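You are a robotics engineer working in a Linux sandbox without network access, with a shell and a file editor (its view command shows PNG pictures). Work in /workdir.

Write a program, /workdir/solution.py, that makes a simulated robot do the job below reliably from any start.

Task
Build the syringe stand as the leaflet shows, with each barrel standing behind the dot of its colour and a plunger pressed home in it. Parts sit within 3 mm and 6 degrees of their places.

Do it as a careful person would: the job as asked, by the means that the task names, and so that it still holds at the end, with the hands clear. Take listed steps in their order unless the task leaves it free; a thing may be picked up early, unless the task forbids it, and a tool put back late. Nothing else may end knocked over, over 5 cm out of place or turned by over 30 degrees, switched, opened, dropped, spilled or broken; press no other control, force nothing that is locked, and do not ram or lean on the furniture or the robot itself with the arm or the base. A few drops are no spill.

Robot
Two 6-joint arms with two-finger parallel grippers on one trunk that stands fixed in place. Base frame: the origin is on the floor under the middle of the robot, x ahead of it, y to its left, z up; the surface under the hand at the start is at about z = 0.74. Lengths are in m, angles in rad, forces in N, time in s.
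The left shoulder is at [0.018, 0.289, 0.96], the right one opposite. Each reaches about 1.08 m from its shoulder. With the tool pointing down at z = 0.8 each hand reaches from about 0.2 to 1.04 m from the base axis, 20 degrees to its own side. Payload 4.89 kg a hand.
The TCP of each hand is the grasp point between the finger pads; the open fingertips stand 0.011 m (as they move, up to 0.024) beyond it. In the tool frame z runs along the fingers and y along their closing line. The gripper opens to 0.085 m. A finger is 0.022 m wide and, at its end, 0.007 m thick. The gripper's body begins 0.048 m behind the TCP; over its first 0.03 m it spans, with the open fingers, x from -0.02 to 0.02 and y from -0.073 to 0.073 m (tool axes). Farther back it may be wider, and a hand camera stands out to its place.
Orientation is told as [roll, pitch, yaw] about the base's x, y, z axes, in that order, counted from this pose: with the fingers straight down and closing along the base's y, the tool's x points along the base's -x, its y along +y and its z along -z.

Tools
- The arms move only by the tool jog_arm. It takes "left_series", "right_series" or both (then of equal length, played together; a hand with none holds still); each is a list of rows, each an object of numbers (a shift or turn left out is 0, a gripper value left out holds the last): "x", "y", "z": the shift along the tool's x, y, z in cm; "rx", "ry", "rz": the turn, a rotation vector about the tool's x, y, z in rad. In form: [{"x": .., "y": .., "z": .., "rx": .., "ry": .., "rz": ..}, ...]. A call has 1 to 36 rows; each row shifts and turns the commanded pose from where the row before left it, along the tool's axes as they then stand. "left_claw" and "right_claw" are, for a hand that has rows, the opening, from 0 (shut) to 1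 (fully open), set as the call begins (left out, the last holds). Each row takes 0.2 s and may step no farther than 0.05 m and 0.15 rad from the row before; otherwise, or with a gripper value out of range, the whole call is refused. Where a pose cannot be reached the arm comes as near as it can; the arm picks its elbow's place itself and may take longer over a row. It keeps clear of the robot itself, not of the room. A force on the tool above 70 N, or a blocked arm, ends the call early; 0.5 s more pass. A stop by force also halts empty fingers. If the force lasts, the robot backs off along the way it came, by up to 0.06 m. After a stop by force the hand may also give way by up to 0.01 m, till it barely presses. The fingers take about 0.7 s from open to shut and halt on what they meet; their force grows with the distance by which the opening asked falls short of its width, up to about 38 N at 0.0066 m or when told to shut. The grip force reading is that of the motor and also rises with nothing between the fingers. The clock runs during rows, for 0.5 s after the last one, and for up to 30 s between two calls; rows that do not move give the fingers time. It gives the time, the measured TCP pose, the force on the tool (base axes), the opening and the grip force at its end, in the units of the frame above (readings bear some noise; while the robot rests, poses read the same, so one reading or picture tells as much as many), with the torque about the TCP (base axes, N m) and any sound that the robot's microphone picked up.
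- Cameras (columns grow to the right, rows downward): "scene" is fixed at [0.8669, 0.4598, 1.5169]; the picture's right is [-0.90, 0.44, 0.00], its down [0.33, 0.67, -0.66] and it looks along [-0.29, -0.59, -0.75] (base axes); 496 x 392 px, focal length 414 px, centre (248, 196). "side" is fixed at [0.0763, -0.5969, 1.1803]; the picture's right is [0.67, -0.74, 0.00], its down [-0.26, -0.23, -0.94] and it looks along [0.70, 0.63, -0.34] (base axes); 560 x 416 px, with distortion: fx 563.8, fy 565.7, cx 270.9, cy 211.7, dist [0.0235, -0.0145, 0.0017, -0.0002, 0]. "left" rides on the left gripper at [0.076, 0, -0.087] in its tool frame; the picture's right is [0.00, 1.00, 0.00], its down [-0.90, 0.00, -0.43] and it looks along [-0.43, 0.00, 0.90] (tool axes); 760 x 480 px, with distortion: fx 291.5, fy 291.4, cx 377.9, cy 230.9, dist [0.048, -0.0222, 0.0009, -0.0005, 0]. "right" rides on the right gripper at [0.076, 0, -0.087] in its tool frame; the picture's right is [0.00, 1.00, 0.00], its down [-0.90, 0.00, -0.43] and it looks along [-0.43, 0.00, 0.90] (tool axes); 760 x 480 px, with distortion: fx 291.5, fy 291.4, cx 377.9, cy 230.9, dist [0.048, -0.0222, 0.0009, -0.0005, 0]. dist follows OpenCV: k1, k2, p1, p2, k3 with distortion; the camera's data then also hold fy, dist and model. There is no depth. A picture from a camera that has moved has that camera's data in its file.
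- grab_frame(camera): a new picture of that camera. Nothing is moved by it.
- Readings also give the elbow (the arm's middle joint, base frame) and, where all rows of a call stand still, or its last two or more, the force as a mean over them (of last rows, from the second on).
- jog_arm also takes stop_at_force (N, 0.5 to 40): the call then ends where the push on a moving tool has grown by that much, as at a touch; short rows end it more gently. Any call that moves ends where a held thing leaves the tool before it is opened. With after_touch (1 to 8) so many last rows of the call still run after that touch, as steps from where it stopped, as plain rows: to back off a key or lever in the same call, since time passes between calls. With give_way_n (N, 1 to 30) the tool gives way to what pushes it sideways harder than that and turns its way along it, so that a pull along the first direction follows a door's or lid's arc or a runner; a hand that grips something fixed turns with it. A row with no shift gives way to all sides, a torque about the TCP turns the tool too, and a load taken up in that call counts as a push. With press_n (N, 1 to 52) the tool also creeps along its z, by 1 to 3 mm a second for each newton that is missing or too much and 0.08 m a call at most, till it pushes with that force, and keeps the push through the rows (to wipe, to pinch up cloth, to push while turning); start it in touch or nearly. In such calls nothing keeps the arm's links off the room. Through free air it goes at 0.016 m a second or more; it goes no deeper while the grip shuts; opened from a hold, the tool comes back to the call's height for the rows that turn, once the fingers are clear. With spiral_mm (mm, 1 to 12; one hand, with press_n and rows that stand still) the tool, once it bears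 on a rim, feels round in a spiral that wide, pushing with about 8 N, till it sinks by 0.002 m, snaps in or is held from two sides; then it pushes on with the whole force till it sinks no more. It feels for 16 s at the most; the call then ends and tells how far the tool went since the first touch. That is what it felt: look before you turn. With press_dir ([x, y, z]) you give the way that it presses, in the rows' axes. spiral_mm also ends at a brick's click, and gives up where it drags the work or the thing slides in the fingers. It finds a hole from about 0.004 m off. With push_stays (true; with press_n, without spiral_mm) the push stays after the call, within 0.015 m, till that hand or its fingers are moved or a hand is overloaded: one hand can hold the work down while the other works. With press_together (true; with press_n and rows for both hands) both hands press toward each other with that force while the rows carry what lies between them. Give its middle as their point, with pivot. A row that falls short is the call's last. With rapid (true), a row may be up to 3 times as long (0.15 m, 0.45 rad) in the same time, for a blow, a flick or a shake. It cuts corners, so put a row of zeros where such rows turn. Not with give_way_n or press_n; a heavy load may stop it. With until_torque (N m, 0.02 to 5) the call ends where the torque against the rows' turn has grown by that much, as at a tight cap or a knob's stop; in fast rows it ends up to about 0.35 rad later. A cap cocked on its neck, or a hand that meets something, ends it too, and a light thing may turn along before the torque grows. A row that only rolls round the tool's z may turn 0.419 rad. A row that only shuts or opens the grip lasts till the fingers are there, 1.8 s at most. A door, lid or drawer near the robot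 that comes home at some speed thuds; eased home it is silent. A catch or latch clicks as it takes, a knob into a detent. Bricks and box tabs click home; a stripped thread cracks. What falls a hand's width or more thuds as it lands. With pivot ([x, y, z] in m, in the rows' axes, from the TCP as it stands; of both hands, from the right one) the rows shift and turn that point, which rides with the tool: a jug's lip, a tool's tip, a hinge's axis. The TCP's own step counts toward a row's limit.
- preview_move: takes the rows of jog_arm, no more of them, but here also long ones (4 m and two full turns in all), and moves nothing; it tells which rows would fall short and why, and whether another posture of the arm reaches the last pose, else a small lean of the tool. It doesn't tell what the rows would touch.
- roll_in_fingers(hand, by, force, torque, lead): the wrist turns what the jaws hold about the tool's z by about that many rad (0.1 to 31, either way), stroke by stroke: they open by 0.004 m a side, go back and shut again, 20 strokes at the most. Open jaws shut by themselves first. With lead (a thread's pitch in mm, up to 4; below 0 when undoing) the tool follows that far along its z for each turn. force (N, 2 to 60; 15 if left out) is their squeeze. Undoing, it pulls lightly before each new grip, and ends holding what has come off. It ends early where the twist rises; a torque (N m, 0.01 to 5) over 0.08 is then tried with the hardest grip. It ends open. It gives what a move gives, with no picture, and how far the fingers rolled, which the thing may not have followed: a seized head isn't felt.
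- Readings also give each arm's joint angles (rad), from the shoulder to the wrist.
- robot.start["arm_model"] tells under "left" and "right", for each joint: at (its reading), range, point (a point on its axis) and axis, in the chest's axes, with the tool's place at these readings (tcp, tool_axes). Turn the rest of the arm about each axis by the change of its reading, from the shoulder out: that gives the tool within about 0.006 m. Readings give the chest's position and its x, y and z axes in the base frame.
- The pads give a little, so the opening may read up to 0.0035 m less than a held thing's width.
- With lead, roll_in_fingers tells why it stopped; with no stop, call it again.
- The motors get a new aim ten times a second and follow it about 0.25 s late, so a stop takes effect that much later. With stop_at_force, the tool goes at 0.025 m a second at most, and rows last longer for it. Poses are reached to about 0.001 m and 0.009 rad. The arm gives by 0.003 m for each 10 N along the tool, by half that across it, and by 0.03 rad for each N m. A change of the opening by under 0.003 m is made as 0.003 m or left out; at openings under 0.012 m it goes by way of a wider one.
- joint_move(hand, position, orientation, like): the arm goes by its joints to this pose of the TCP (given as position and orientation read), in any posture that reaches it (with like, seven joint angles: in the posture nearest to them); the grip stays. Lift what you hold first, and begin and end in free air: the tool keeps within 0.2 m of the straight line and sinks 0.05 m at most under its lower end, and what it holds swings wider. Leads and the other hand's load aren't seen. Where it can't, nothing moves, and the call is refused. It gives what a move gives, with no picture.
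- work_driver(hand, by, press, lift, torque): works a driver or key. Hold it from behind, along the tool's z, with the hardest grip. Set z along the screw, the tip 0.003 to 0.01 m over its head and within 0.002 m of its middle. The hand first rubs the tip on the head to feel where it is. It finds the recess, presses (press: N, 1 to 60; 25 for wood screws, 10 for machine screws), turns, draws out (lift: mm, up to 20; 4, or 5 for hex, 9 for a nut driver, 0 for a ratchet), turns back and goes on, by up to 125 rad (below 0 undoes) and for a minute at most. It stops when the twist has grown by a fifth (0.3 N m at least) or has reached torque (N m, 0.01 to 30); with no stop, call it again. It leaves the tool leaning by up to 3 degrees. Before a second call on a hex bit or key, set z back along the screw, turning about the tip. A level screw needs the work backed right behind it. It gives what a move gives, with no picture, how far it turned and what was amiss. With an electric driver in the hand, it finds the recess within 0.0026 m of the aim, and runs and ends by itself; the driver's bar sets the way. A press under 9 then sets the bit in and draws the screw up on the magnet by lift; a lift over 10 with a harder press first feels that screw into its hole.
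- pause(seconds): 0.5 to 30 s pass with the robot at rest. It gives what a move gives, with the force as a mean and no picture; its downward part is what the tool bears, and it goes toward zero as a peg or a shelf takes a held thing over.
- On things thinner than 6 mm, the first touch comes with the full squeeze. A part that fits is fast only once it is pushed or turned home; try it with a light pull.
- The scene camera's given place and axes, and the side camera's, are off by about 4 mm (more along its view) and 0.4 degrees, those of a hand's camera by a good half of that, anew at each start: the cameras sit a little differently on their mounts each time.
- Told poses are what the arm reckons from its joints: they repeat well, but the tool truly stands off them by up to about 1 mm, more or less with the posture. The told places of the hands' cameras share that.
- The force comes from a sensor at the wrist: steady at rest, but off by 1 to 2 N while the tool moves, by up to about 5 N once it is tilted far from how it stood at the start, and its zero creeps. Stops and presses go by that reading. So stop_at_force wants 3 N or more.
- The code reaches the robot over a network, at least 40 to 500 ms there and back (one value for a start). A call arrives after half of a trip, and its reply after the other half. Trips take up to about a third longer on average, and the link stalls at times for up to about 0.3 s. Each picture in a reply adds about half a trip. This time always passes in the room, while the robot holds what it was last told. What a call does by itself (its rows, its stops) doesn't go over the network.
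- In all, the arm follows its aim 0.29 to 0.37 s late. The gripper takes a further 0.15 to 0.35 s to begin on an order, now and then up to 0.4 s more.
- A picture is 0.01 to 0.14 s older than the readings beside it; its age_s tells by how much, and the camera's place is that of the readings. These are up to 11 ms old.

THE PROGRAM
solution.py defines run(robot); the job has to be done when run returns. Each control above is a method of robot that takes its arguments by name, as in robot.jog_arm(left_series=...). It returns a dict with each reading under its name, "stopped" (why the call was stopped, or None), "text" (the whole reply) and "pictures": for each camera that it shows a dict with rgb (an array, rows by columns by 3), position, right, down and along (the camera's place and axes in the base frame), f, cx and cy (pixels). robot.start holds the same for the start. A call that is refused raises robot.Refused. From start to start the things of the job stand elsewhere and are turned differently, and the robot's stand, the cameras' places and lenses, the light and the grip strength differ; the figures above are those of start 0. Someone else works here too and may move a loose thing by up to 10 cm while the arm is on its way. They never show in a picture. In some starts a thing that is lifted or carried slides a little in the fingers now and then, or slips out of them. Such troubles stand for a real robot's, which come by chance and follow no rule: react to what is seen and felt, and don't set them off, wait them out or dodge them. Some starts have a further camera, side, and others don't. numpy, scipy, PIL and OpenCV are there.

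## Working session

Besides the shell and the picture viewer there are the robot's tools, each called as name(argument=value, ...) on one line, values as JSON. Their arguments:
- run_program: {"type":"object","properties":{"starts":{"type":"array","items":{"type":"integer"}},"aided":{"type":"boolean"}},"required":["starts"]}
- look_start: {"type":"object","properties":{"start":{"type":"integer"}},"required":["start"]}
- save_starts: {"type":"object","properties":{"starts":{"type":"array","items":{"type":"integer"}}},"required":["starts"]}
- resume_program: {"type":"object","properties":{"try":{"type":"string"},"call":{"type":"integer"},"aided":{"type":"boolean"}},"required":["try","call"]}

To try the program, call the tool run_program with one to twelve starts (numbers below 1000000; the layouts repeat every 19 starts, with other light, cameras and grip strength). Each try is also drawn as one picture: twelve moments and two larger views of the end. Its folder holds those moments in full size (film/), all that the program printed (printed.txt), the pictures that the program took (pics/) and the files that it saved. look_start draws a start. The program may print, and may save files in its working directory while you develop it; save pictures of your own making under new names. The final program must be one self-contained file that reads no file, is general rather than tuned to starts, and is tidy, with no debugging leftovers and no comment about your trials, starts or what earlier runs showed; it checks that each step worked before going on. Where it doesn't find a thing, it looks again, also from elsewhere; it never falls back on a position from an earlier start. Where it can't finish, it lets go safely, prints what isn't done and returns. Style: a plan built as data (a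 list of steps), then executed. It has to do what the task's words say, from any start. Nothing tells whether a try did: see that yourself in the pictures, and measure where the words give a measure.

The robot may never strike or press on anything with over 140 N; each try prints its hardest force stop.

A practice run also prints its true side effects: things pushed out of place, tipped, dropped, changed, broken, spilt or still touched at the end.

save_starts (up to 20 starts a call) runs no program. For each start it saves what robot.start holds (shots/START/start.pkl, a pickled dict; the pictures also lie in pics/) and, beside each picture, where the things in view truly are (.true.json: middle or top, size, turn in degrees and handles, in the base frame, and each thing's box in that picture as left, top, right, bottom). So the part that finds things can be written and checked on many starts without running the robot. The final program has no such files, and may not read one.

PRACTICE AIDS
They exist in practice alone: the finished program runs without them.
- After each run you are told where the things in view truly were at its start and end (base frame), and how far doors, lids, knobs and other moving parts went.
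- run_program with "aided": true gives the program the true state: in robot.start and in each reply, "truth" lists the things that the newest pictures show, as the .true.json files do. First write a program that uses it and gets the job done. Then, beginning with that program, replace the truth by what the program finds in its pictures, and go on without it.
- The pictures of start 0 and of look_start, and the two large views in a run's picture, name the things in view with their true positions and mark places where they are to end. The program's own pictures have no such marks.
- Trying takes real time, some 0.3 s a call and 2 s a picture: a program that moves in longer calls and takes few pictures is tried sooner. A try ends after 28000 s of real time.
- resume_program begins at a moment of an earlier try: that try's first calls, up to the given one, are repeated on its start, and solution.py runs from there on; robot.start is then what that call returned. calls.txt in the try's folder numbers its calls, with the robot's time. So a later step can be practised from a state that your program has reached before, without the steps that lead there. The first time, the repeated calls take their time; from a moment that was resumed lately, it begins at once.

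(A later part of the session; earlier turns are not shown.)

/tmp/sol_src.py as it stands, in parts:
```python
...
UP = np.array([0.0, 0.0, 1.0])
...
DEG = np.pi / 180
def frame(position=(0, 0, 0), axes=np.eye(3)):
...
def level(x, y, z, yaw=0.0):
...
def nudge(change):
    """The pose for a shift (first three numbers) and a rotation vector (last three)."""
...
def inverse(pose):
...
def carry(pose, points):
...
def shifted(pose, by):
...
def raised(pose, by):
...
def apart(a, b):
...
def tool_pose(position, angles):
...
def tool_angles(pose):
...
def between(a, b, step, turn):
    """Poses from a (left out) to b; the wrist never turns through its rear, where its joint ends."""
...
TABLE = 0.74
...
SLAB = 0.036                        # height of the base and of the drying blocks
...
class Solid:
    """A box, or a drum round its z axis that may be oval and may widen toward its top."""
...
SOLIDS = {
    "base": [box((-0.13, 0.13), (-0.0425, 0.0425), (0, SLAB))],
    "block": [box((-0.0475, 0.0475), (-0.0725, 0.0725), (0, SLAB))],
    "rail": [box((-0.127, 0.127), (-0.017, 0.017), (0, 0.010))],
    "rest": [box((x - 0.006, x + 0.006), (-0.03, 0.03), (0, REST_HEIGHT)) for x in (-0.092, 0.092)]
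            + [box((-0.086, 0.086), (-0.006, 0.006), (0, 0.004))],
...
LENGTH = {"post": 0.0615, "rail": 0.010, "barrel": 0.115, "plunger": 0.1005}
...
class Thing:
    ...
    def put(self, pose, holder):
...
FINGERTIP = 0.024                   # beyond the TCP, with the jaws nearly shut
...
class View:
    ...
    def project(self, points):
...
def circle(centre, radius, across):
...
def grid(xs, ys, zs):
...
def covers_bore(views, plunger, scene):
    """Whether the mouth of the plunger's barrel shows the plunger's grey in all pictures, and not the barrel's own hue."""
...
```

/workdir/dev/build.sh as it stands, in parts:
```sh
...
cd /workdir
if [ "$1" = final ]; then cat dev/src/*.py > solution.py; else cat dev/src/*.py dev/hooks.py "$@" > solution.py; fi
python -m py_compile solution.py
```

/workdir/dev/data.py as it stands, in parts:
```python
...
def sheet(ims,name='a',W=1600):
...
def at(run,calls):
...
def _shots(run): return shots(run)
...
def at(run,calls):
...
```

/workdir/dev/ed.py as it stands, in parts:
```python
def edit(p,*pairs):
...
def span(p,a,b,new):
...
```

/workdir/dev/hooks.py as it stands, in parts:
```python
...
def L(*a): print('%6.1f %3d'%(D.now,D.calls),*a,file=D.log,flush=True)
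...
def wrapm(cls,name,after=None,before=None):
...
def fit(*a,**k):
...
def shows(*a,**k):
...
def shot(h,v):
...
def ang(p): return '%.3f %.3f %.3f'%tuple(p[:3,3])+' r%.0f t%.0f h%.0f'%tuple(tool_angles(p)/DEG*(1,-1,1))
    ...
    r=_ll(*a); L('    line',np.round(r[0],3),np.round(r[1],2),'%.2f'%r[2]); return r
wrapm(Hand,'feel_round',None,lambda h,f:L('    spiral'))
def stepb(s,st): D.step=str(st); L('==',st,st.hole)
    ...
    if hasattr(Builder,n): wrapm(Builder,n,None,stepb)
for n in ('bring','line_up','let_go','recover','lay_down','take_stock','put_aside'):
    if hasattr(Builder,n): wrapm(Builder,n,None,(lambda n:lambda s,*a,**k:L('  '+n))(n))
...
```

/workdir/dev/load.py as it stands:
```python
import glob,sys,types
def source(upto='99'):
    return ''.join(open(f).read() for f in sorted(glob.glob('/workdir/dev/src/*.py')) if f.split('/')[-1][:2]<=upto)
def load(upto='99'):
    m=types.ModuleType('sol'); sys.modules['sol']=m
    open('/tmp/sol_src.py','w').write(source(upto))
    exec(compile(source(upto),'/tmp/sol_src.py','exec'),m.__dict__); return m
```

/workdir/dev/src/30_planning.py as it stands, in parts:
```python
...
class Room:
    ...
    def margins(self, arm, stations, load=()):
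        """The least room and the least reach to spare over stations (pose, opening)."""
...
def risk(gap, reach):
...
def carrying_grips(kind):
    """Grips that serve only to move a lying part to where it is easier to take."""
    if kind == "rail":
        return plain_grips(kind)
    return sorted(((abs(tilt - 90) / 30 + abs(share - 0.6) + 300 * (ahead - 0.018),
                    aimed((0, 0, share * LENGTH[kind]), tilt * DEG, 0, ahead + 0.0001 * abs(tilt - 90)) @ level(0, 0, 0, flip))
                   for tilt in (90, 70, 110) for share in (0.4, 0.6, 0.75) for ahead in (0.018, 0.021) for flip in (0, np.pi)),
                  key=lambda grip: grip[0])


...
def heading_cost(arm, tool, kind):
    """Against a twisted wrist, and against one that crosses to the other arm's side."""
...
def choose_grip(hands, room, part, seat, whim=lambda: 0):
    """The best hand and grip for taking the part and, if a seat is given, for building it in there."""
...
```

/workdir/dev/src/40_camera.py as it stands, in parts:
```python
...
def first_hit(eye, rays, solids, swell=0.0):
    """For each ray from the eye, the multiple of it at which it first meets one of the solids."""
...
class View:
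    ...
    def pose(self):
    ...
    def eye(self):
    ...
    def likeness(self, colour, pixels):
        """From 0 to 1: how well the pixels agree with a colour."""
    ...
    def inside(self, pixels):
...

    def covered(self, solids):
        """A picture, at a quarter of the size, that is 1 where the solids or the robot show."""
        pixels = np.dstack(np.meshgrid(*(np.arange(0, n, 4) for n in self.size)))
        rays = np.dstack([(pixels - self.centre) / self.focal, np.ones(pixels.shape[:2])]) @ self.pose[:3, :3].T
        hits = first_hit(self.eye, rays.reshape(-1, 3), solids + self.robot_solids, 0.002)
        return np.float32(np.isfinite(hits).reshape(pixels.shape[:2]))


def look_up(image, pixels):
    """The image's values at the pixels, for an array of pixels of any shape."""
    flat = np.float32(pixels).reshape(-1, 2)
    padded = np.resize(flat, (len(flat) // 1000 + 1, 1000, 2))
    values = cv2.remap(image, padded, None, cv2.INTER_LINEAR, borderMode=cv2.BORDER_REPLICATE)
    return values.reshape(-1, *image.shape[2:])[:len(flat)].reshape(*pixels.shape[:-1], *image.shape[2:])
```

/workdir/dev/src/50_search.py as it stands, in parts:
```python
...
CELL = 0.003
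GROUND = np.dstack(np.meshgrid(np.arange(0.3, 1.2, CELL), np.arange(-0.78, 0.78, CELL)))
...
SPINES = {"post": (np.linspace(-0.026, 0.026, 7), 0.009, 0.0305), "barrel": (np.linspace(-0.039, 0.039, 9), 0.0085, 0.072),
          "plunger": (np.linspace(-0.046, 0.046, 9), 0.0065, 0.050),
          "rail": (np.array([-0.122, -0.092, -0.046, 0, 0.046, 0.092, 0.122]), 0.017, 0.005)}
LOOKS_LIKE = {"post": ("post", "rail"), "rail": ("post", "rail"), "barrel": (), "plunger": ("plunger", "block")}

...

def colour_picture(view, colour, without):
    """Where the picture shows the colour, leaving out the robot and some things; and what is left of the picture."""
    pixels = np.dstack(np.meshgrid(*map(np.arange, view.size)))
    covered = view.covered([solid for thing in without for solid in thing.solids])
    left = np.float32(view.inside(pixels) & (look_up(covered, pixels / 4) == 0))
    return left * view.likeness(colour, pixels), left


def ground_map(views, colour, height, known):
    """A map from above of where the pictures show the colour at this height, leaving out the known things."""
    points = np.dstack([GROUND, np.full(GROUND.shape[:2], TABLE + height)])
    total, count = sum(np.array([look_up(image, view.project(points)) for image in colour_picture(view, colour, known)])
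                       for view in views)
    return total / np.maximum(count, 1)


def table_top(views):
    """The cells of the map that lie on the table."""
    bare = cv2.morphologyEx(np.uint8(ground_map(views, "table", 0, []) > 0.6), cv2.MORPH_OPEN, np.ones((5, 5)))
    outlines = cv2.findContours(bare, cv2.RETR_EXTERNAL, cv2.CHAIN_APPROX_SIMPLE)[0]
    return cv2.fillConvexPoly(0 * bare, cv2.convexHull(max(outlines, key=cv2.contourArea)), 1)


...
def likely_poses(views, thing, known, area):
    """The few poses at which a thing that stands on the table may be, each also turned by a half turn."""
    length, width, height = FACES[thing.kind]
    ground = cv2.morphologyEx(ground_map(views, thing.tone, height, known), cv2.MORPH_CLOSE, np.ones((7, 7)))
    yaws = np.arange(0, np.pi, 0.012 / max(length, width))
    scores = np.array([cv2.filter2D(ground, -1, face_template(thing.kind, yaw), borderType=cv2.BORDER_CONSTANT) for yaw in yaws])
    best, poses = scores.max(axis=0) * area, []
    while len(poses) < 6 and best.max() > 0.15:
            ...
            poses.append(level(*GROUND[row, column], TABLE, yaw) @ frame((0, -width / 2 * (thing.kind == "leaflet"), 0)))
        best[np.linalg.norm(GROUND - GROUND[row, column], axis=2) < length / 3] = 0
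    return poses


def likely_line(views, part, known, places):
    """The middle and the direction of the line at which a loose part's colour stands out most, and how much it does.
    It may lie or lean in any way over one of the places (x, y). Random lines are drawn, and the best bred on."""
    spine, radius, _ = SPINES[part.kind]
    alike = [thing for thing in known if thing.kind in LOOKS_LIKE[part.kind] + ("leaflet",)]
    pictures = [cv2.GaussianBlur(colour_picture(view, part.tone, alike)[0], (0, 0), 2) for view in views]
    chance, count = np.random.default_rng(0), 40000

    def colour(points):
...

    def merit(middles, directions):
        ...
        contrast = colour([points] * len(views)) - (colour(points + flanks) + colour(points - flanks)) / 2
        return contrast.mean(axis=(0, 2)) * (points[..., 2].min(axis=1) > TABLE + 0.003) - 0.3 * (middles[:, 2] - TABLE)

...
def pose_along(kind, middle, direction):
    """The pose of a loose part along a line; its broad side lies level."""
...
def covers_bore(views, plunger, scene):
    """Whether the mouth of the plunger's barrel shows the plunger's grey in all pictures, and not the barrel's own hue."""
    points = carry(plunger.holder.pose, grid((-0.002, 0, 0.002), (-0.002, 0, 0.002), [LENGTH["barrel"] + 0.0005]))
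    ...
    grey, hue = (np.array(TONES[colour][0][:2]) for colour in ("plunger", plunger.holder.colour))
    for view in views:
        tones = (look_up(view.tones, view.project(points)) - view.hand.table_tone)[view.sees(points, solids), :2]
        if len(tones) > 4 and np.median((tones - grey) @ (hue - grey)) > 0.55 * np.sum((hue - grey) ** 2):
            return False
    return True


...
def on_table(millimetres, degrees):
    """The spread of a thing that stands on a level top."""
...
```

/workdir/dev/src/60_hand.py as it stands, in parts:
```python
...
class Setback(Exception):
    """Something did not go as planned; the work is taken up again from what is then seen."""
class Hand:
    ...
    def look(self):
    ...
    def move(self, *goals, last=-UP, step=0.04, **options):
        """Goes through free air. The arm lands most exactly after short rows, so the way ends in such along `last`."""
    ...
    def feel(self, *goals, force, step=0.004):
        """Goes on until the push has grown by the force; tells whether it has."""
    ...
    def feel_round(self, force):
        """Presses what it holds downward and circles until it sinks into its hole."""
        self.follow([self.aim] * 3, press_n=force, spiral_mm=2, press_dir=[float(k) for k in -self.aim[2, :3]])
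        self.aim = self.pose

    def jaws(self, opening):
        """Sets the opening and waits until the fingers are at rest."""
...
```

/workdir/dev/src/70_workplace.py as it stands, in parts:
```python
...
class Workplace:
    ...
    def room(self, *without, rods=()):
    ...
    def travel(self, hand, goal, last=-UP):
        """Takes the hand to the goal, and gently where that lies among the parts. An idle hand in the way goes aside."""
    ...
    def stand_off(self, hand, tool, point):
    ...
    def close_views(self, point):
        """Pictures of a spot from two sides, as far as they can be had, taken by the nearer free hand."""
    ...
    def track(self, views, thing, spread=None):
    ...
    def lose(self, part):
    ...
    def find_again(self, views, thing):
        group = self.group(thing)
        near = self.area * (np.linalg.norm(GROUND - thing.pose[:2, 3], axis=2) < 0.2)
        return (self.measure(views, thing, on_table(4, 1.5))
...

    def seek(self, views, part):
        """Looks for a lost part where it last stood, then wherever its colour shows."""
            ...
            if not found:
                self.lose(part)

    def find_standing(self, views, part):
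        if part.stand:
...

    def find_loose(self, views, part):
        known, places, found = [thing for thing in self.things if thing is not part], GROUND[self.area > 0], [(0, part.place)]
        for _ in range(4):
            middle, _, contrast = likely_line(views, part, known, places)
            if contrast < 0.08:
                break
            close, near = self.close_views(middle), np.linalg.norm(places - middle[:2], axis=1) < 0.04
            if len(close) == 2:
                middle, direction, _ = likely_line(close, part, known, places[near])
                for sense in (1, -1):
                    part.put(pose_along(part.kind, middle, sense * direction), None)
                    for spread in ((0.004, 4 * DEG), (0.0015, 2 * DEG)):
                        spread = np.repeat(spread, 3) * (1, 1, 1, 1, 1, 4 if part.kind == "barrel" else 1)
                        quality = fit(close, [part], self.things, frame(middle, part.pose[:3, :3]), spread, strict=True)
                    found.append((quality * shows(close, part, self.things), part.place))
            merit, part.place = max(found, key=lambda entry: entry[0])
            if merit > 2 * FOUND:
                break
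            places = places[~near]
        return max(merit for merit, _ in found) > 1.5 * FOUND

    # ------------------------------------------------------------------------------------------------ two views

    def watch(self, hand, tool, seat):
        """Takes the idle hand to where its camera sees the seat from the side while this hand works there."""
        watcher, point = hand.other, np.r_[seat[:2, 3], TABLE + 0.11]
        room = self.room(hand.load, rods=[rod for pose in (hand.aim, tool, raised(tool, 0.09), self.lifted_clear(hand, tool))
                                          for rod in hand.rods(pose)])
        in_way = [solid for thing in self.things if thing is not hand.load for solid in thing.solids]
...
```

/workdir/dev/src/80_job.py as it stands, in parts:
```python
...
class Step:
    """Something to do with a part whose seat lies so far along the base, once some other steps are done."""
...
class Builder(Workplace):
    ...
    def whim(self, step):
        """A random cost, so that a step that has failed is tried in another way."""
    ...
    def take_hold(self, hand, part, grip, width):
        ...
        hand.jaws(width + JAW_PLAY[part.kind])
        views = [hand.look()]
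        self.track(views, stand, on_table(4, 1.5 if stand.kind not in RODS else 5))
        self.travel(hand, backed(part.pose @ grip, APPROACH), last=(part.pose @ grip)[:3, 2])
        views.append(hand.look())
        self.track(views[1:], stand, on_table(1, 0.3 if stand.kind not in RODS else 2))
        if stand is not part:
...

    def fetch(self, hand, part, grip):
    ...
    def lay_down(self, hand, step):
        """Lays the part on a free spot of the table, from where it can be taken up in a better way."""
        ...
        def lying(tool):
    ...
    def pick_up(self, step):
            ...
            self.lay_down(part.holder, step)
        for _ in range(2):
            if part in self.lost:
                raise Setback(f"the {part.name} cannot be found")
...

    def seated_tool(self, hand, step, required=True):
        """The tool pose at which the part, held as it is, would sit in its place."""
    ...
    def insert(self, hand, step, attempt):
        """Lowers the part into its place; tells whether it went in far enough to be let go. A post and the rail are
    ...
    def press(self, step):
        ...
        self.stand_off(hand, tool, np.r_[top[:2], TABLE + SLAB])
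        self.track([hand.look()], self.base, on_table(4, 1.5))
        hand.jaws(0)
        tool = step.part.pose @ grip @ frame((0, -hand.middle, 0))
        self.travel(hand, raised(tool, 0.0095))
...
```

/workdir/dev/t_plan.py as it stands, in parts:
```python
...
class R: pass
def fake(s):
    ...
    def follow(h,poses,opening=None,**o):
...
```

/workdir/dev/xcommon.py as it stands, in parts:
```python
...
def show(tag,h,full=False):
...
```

```bash
cd /workdir; grep -A20 'DROP hover post' runs/020_start9/log.txt | grep -v 'track lrlr' | cut -c1-130 | head -16; cat > /tmp/a.py <<'E'
import sys; sys.path.insert(0,'/workdir/dev')
from data import *
import data
ims=[]
calls=[s['call'] for s in data._shots('020_start9') if 'take_stock/overview' in s['tag']][:4]
V,th=at('020_start9',calls)
for v in V[2:]:
    im=v.rgb.clip(0,255).astype(np.uint8).copy(); p=v.project(np.array([.961,.081,.749])); cv2.circle(im,tuple(map(int,p)),16,(0,255,0),1); ims.append(im[:300])
V,th=at('020_start10',(405,406)); V[1].correction=V[1].shot['anchor']; p=[t for t in th if t.in_barrel]; p=min(p,key=lambda t:apart(t.pose,V[0].hand.pose))
for v in V:
    im=v.rgb.clip(0,255).astype(np.uint8).copy(); P=carry(p.holder.pose,grid((-.002,0,.002),(-.002,0,.002),[.1155])); px=v.project(P); c=px.mean(0).astype(int); im=cv2.resize(im[max(0,c[1]-37):c[1]+38,c[0]-47:c[0]+48],None,fx=4,fy=4)
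    for q in px: cv2.circle(im,tuple(((q-[c[0]-47,max(0,c[1]-37)]+.5)*4).astype(int)),1,(0,255,0),-1)
    ims.append(im); print(covers_bore([v],p,th))
V,th=at('020_start7',(234,)); ims.append(V[0].rgb.clip(0,255).astype(np.uint8)[:300])
sheet(ims,W=1520)
E
python /tmp/a.py
```

```text
 185.8  71   DROP hover post [0.882 0.015 0.931]
 187.6  72       *  thud [-1.3, -1.4, 1.3] [0.8778, 0.0182, 0.9436]
 190.4  74 !!!! travel the post has slipped out fits [0.35 0.3  0.09]
 190.4  74   recover
 201.4  76   take_stock
 214.4  84     line [ 0.843 -0.198  0.759] [ 0.38 -0.82 -0.43] 0.66
 224.7  88     line [ 0.846 -0.195  0.751] [-0.07 -0.99  0.1 ] 0.69
 224.7  88     line [ 0.84  -0.185  0.763] [-0.24  0.93  0.28] 0.64
 234.4  92     line [ 0.845 -0.195  0.755] [ 0.1   0.97 -0.22] 0.68
 234.4  92     line [ 0.837 -0.181  0.765] [ 0.07 -1.   -0.03] 0.62
 243.4  96     line [ 0.845 -0.196  0.754] [-0.01  0.99  0.11] 0.72
 243.4  96     line [ 0.84  -0.178  0.763] [ 0.09 -0.99 -0.11] 0.62
 252.3 100     line [ 0.879 -0.189  0.775] [-0.38 -0.11  0.92] 0.62
 252.3 100   sought post err   0.7   7.2 -22.5 rel   0.2   7.8 -23.0 lean 155.1/0 [ 0.878 -0.201  0.775] [0.5  0.5  0.   0.64 0.47
 252.3 100 == build in the post 0.112
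 252.3 100 !!!! build_in no grip on the post has room fits [0.64 0.47 0.83]
False
True
```

View /workdir/view/a.png

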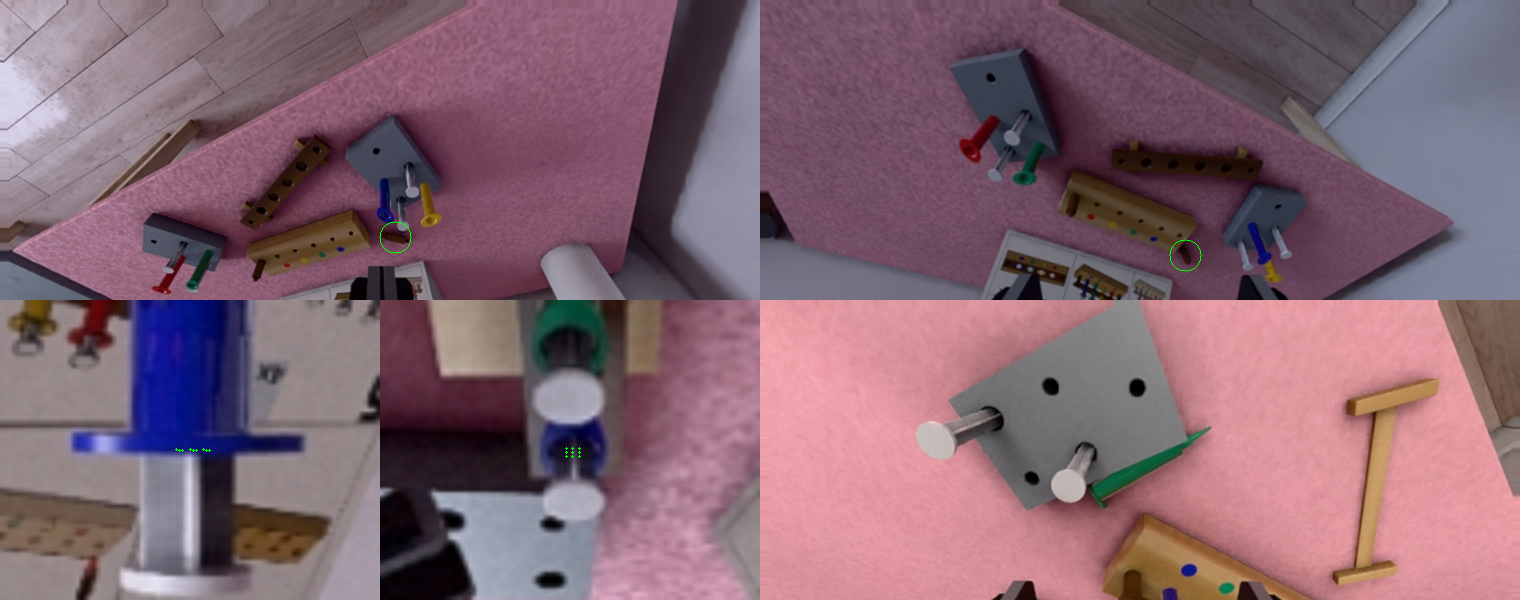

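```bash
cd /workdir/dev; cat > /tmp/e.py <<'E'
import sys; sys.path.insert(0,'/workdir/dev')
from ed import *
span('src/40_camera.py','    def covered','def look_up','''    def covered(self, solids, lids=()):
        """A picture, at a quarter of the size, that is 1 where the solids or the robot show, unless behind the lids."""
        pixels = np.dstack(np.meshgrid(*(np.arange(0, n, 4) for n in self.size)))
        rays = np.dstack([(pixels - self.centre) / self.focal, np.ones(pixels.shape[:2])]).reshape(-1, 3) @ self.pose[:3, :3].T
        hidden = first_hit(self.eye, rays, solids + self.robot_solids, 0.002) < first_hit(self.eye, rays, lids)
        return np.float32(hidden.reshape(pixels.shape[:2]))

    def streaks(self):
        """A picture that is 1 on narrow things which stand out from what is round them."""
        round_about = cv2.medianBlur(np.uint8(self.rgb.clip(0, 255)), 2 * int(5.5 / max(0.15, self.eye[2] - TABLE)) + 1)
        ratio = (cv2.GaussianBlur(self.rgb, (0, 0), 0.8).clip(0) + 6) / (np.float32(round_about) + 6)
        return np.minimum(np.linalg.norm(np.log(ratio), axis=2) / 0.25, 1) ** 2


''')
span('src/50_search.py','def colour_picture','def ground_map','''def colour_picture(view, colour, without, lids=()):
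    """Where the picture shows the colour, leaving out the robot and some things; and what is left of the picture."""
    pixels = np.dstack(np.meshgrid(*map(np.arange, view.size)))
    covered = view.covered([solid for thing in without for solid in thing.solids], lids)
    left = np.float32(view.inside(pixels) & (look_up(covered, pixels / 4) == 0))
    return left * view.likeness(colour, pixels), left


def loose_picture(view, part, known):
    """Where a loose part may show. Known things of a like colour are left out, but for the tops that it may lie on."""
    alike = [thing for thing in known if thing.kind in LOOKS_LIKE[part.kind] + ("leaflet",)]
    lids = [Solid(raised(thing.pose, SLAB + 0.003), SOLIDS[thing.kind][0].half * (0.95, 0.95, 0.01))
            for thing in alike if thing.kind in ("base", "block")]
    picture = colour_picture(view, part.tone, alike, lids)[0] * (view.streaks() if part.kind == "plunger" else 1)
    return cv2.GaussianBlur(picture, (0, 0), 2)


''')
edit('src/50_search.py',
 ('LOOKS_LIKE = {"post": ("post", "rail"), "rail": ("post", "rail"), "barrel": (), "plunger": ("plunger", "block")}','LOOKS_LIKE = {"post": ("post", "rail", "base"), "rail": ("post", "base"), "barrel": (), "plunger": ("plunger", "block")}'),
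 ('def likely_line(views, part, known, places):','def likely_line(views, part, known, area):'),
 ('It may lie or lean in any way over one of the places (x, y).','It may lie or lean in any way over the area.'),
 ('''    alike = [thing for thing in known if thing.kind in LOOKS_LIKE[part.kind] + ("leaflet",)]
    pictures = [cv2.GaussianBlur(colour_picture(view, part.tone, alike)[0], (0, 0), 2) for view in views]
    chance, count = np.random.default_rng(0), 40000
''','''    pictures = [loose_picture(view, part, known) for view in views]
    chance, count, places = np.random.default_rng(0), 40000, GROUND[area > 0]
'''),
 ('''        return contrast.mean(axis=(0, 2)) * (points[..., 2].min(axis=1) > TABLE + 0.003) - 0.3 * (middles[:, 2] - TABLE)''',
  '''        possible = (points[..., 2].min(axis=1) > TABLE + 0.003) * look_up(area, (middles[:, :2] - GROUND[0, 0]) / CELL)
        return contrast.mean(axis=(0, 2)) * possible - 0.3 * (middles[:, 2] - TABLE)'''),
 ('''    for view in views:
        tones = (look_up(view.tones''','''    for view in (view for view in views if view.eye[2] - points[0, 2] > 0.4 * np.linalg.norm(view.eye - points[0])):
        tones = (look_up(view.tones'''),
 ("shows the plunger's grey in all pictures, and not the barrel's own hue.","shows grey in all pictures from above, and not the barrel's own hue."),
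 ('def table_top(views):','''def within(distance, point):
    """The cells of the map that lie so near to the point."""
    return np.uint8(np.linalg.norm(GROUND - point[:2], axis=2) < distance)


def table_top(views):'''),
 ('best[np.linalg.norm(GROUND - GROUND[row, column], axis=2) < length / 3] = 0','best *= 1 - within(length / 3, GROUND[row, column])'))
edit('src/70_workplace.py',('near = self.area * (np.linalg.norm(GROUND - thing.pose[:2, 3], axis=2) < 0.2)','near = self.area * within(0.2, thing.middle)'))
span('src/70_workplace.py','    def find_loose','    # ------------------------------------------------------------------------------------------------ two views','''    def find_loose(self, views, part):
        known, area, merit = [thing for thing in self.things if thing is not part], self.area, 0
        found = [(merit, part.place)]
        for _ in range(4):
            spot, _, contrast = likely_line(views, part, known, area)
            if contrast < 0.08:
                break
            if len(close := self.close_views(spot)) == 2:
                found += self.fit_loose(close, part, *likely_line(close, part, known, within(0.04, spot))[:2])
            merit, part.place = max(found, key=lambda entry: entry[0])
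            if merit > 0.58:
                break
            area = area * (1 - within(0.035, spot))
        return merit > 0.42

    def fit_loose(self, views, part, middle, direction):
        """The merit and the place of a part that lies along a line, one way round and the other."""
        for sense in (1, -1):
            part.put(pose_along(part.kind, middle, sense * direction), None)
            for spread in ((0.004, 4 * DEG), (0.0015, 2 * DEG)):
                spread = np.repeat(spread, 3) * (1, 1, 1, 1, 1, 4 if part.kind == "barrel" else 1)
                quality = fit(views, [part], self.things, frame(middle, part.pose[:3, :3]), spread, strict=True)
            yield quality * shows(views, part, self.things) ** 0.5, part.place

''')
edit('src/70_workplace.py',('if merit > 0.58:','if merit > 0.68:'),('return merit > 0.42','return merit > 0.5'))
edit('src/30_planning.py',('for tilt in (90, 70, 110) for share in (0.4, 0.6, 0.75)','for tilt in (90, 70, 110, 50, 130) for share in (0.35, 0.5, 0.65, 0.8)'))
span('src/80_job.py','        for _ in range(2):\n            if part in self.lost:','    def seated_tool','''        for _ in range(4):
            if part in self.lost:
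                raise Setback(f"the {part.name} cannot be found")
            hand, grip = self.grip_for(step, self.seat(step))
            if hand:
                self.fetch(hand, part, grip)
                return hand
            hand, grip = self.grip_for(step, None)
            if hand:
                self.fetch(hand, part, grip)
                self.lay_down(hand, step)
            else:
                self.drag(step)
        raise Setback(f"no grip on the {part.name} has room")

    def grip_for(self, step, seat):
        """A hand and a grip for the part. A loose post or rail is alike both ways up."""
        part = step.part
        for _ in range(2):
            hand, grip = choose_grip(self.hands, self.room(part), part, seat, lambda: self.whim(step))
            if hand or part.holder or part.kind not in ("post", "rail"):
                break
            part.place = part.place @ nudge([0, 0, LENGTH[part.kind], np.pi, 0, 0])
        return hand, grip

''')
edit('src/80_job.py',
 ('''        self.lose(part)
        self.seek(self.close_views(part.middle), part)
''','''        self.look_after(part)

    def drag(self, step):
        """Presses on a part that no grip fits round, and draws it toward more room with the shut fingertips."""
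        part = step.part
        hand, tool, way = choose_drag(self.hands, self.room(part), part, lambda: self.whim(step))
        if part.stand or hand is None:
            self.lose(part)
            raise Setback(f"no grip on the {part.name} has room")
        grip = inverse(part.pose) @ tool
        self.stand_off(hand, tool, part.middle)
        self.track([hand.look()], part, on_table(3, 3))
        hand.jaws(0)
        tool = part.pose @ grip
        self.travel(hand, raised(tool, 0.008))
        if hand.feel(raised(tool, -0.005), force=4, step=0.002):
            hand.press_along(way, force=4)
        hand.move(raised(hand.aim, 0.03), last=UP, step=0.01)
        self.look_after(part)

    def look_after(self, part):
        """Finds a part that has just been left lying."""
        self.lose(part)
        self.seek(self.close_views(part.middle), part)
'''),
 ('''        self.track([hand.look()], self.base, on_table(4, 1.5))
        hand.jaws(0)
        tool = step.part.pose''','''        views = [hand.look()]
        self.track(views, self.base, on_table(4, 1.5))
        self.track(views, step.part)
        hand.jaws(0)
        tool = step.part.pose'''))
edit('src/60_hand.py',('''        self.follow([self.aim] * 3, press_n=force, spiral_mm=2, press_dir=[float(k) for k in -self.aim[2, :3]])
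        self.aim = self.pose
''','''        self.press_down([self.aim] * 3, press_n=force, spiral_mm=2)

    def press_along(self, way, force):
        self.press_down([self.aim] * 3 + between(self.aim, shifted(self.aim, way), 0.003, 1), press_n=force)

    def press_down(self, poses, **options):
        self.follow(poses, press_dir=[float(k) for k in -self.aim[2, :3]], **options)
        self.aim = self.pose
'''))
s=open('/workdir/dev/src/30_planning.py').read().rstrip('\n')+'''


def choose_drag(hands, room, part, whim):
    """The best hand, tool pose and shift for drawing a lying part toward more room. Sideways it may roll, so that is kept short."""
    length, thickness = {"post": (0.02, 0.0088), "rail": (0.12, 0.005), "barrel": (0.02, 0.0081), "plunger": (0.045, 0.006)}[part.kind]
    axis, middle = part.pose[:3, 0 if part.kind == "rail" else 2], carry(part.pose, SPINES[part.kind][2] * UP)
    heading, spine = np.arctan2(axis[1], axis[0]), middle + np.outer(SPINES[part.kind][0], axis)
    beside = room.points[room.points[:, 2] > spine[:, 2].min() - thickness / 2, :2]

    def freedom(way):
        gaps = np.linalg.norm(spine[:, None, :2] + way[:2] - beside, axis=2).min(axis=1, initial=0.05)
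        far = min(np.linalg.norm((middle + way - hand.arm.shoulder)[:2]) for hand in hands)
        return gaps.mean() - 0.3 * abs(far - 0.65), gaps.min()

    least = min(freedom(0 * UP)[1], SPINES[part.kind][1] + 0.003) - 0.002
    ways = [level(0, 0, 0, heading + turn * DEG)[:3, 0] * distance for turn in range(0, 360, 15)
            for distance in ((0.02, 0.05, 0.09) if abs(np.sin(turn * DEG)) < 0.3 else (0.015,))]
    ways = [way for way in ways if min(freedom(way * share)[1] for share in (0.3, 0.6, 1)) > least]
    ways = sorted(((whim() - 100 * freedom(way)[0], way) for way in ways), key=lambda option: option[0])[:6]
    best = (np.inf, None, None, None)
    for hand, share, tilt, turn in itertools.product(hands, (0, -0.7, 0.7), (0, 20, 40), range(0, 360, 30)):
        tool = tool_pose((0, 0, 0), (0, -tilt * DEG, heading + turn * DEG))
        tool = shifted(tool, middle + share * length * axis + thickness * UP - carry(tool, (0.011 * (tilt > 0), 0, FINGERTIP)) * (1, 1, 1))
        for cost, way in ways:
            cost += abs(share) + tilt / 30 + heading_cost(hand.arm, tool, "rail") + whim()
            if cost < best[0]:
                stations = [(shifted(tool, way * k / 4), 0.0) for k in range(5)] + [(raised(tool, k), 0.0) for k in (0.02, 0.05)]
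                best = min(best, (cost + risk(*room.margins(hand.arm, stations)), hand, tool, way), key=lambda option: option[0])
    return best[1:]
'''
open('/workdir/dev/src/30_planning.py','w').write(s+'\n\n')
edit('hooks.py',("'take_stock','put_aside')","'take_stock','drag')"),("wrapm(Hand,'feel_round'","wrapm(Hand,'press_along',lambda h,r,w,**k:L('    dragged',h.side,ang(h.pose),np.round(w,3)))\nwrapm(Hand,'feel_round'"))
E
python /tmp/e.py; grep -n "PRESS_POINT =" src/*; python - <<'E'
import sys; sys.path.insert(0,'/workdir/dev')
from t_plan import *
print(np.round(carry(tool_pose((0,0,0),(0,-30*DEG,0)),[(.011,0,.024),(-.011,0,.024)]),4))
import data
for run,tag in (('020_start7',234),('020_start9',100)):
    b=fake(int(run.split('start')[1])); V,th=at(run,(tag+8,)); b.things=th; b.base=th[0]; p=th[-1]
    if p.kind=='post':
        calls=[s['call'] for s in data._shots(run) if 'take_stock/overview' in s['tag']][:4]; V,th=at(run,calls); t0=time.time()
        m,d,c=likely_line(V,p,th,b.area); print('line',np.round(m,3),np.round(d,2),c,time.time()-t0); p.put(pose_along('post',np.array([.961,.081,.749]),d*(1,1,0)/np.linalg.norm(d[:2])),None)
    st=Step('build_in',p,.023 if p.kind=='barrel' else .112)
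    for seat in (b.seat(st),None):
        t0=time.time(); h,g=b.grip_for(st,seat); print(p.name,h and (h.side,np.round(tool_angles(p.pose@g)/DEG)),'%.1fs'%(time.time()-t0))
    t0=time.time(); h,t,w=choose_drag(b.hands,b.room(p),p,lambda:0); print('drag',h and (h.side,np.round(t[:3,3],3),np.round(tool_angles(t)/DEG),np.round(w,3)),'%.1fs'%(time.time()-t0))
E
```

```text
src/80_job.py:4:PRESS_POINT = (0.010, 0, 0.0235)    # the edge of the shut fingertips, in the tool frame
[[ 0.0025  0.     -0.0263]
 [ 0.0215  0.     -0.0153]]
green barrel None 0.2s
green barrel None 2.3s
drag ('right', array([ 0.732, -0.143,  0.782]), array([ 0.,  0., 75.]), array([-0.078,  0.046,  0.   ])) 2.2s
line [0.96  0.081 0.754] [ 0.77  0.49 -0.41] 0.4359032211212967 0.7170765399932861
post ('left', array([  12.,   29., -141.])) 0.5s
post ('left', array([-11., -20.,  36.])) 1.5s
drag ('left', array([0.964, 0.081, 0.784]), array([ -0., -20.,   3.]), array([-0.011,  0.01 ,  0.   ])) 0.6s
```

```bash
cd /workdir && wc -l dev/src/* && cat dev/build.sh
```

```text
  106 dev/src/10_geometry.py
  242 dev/src/20_shapes.py
  209 dev/src/30_planning.py
  111 dev/src/40_camera.py
  131 dev/src/45_fit.py
  206 dev/src/50_search.py
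  127 dev/src/60_hand.py
  365 dev/src/70_workplace.py
  346 dev/src/80_job.py
   66 dev/src/90_plan.py
 1909 total
#!/bin/sh
# usage: build.sh [extra files]   (dev build with hooks);  build.sh final
cd /workdir
if [ "$1" = final ]; then cat dev/src/*.py > solution.py; else cat dev/src/*.py dev/hooks.py "$@" > solution.py; fi
python -m py_compile solution.py
```

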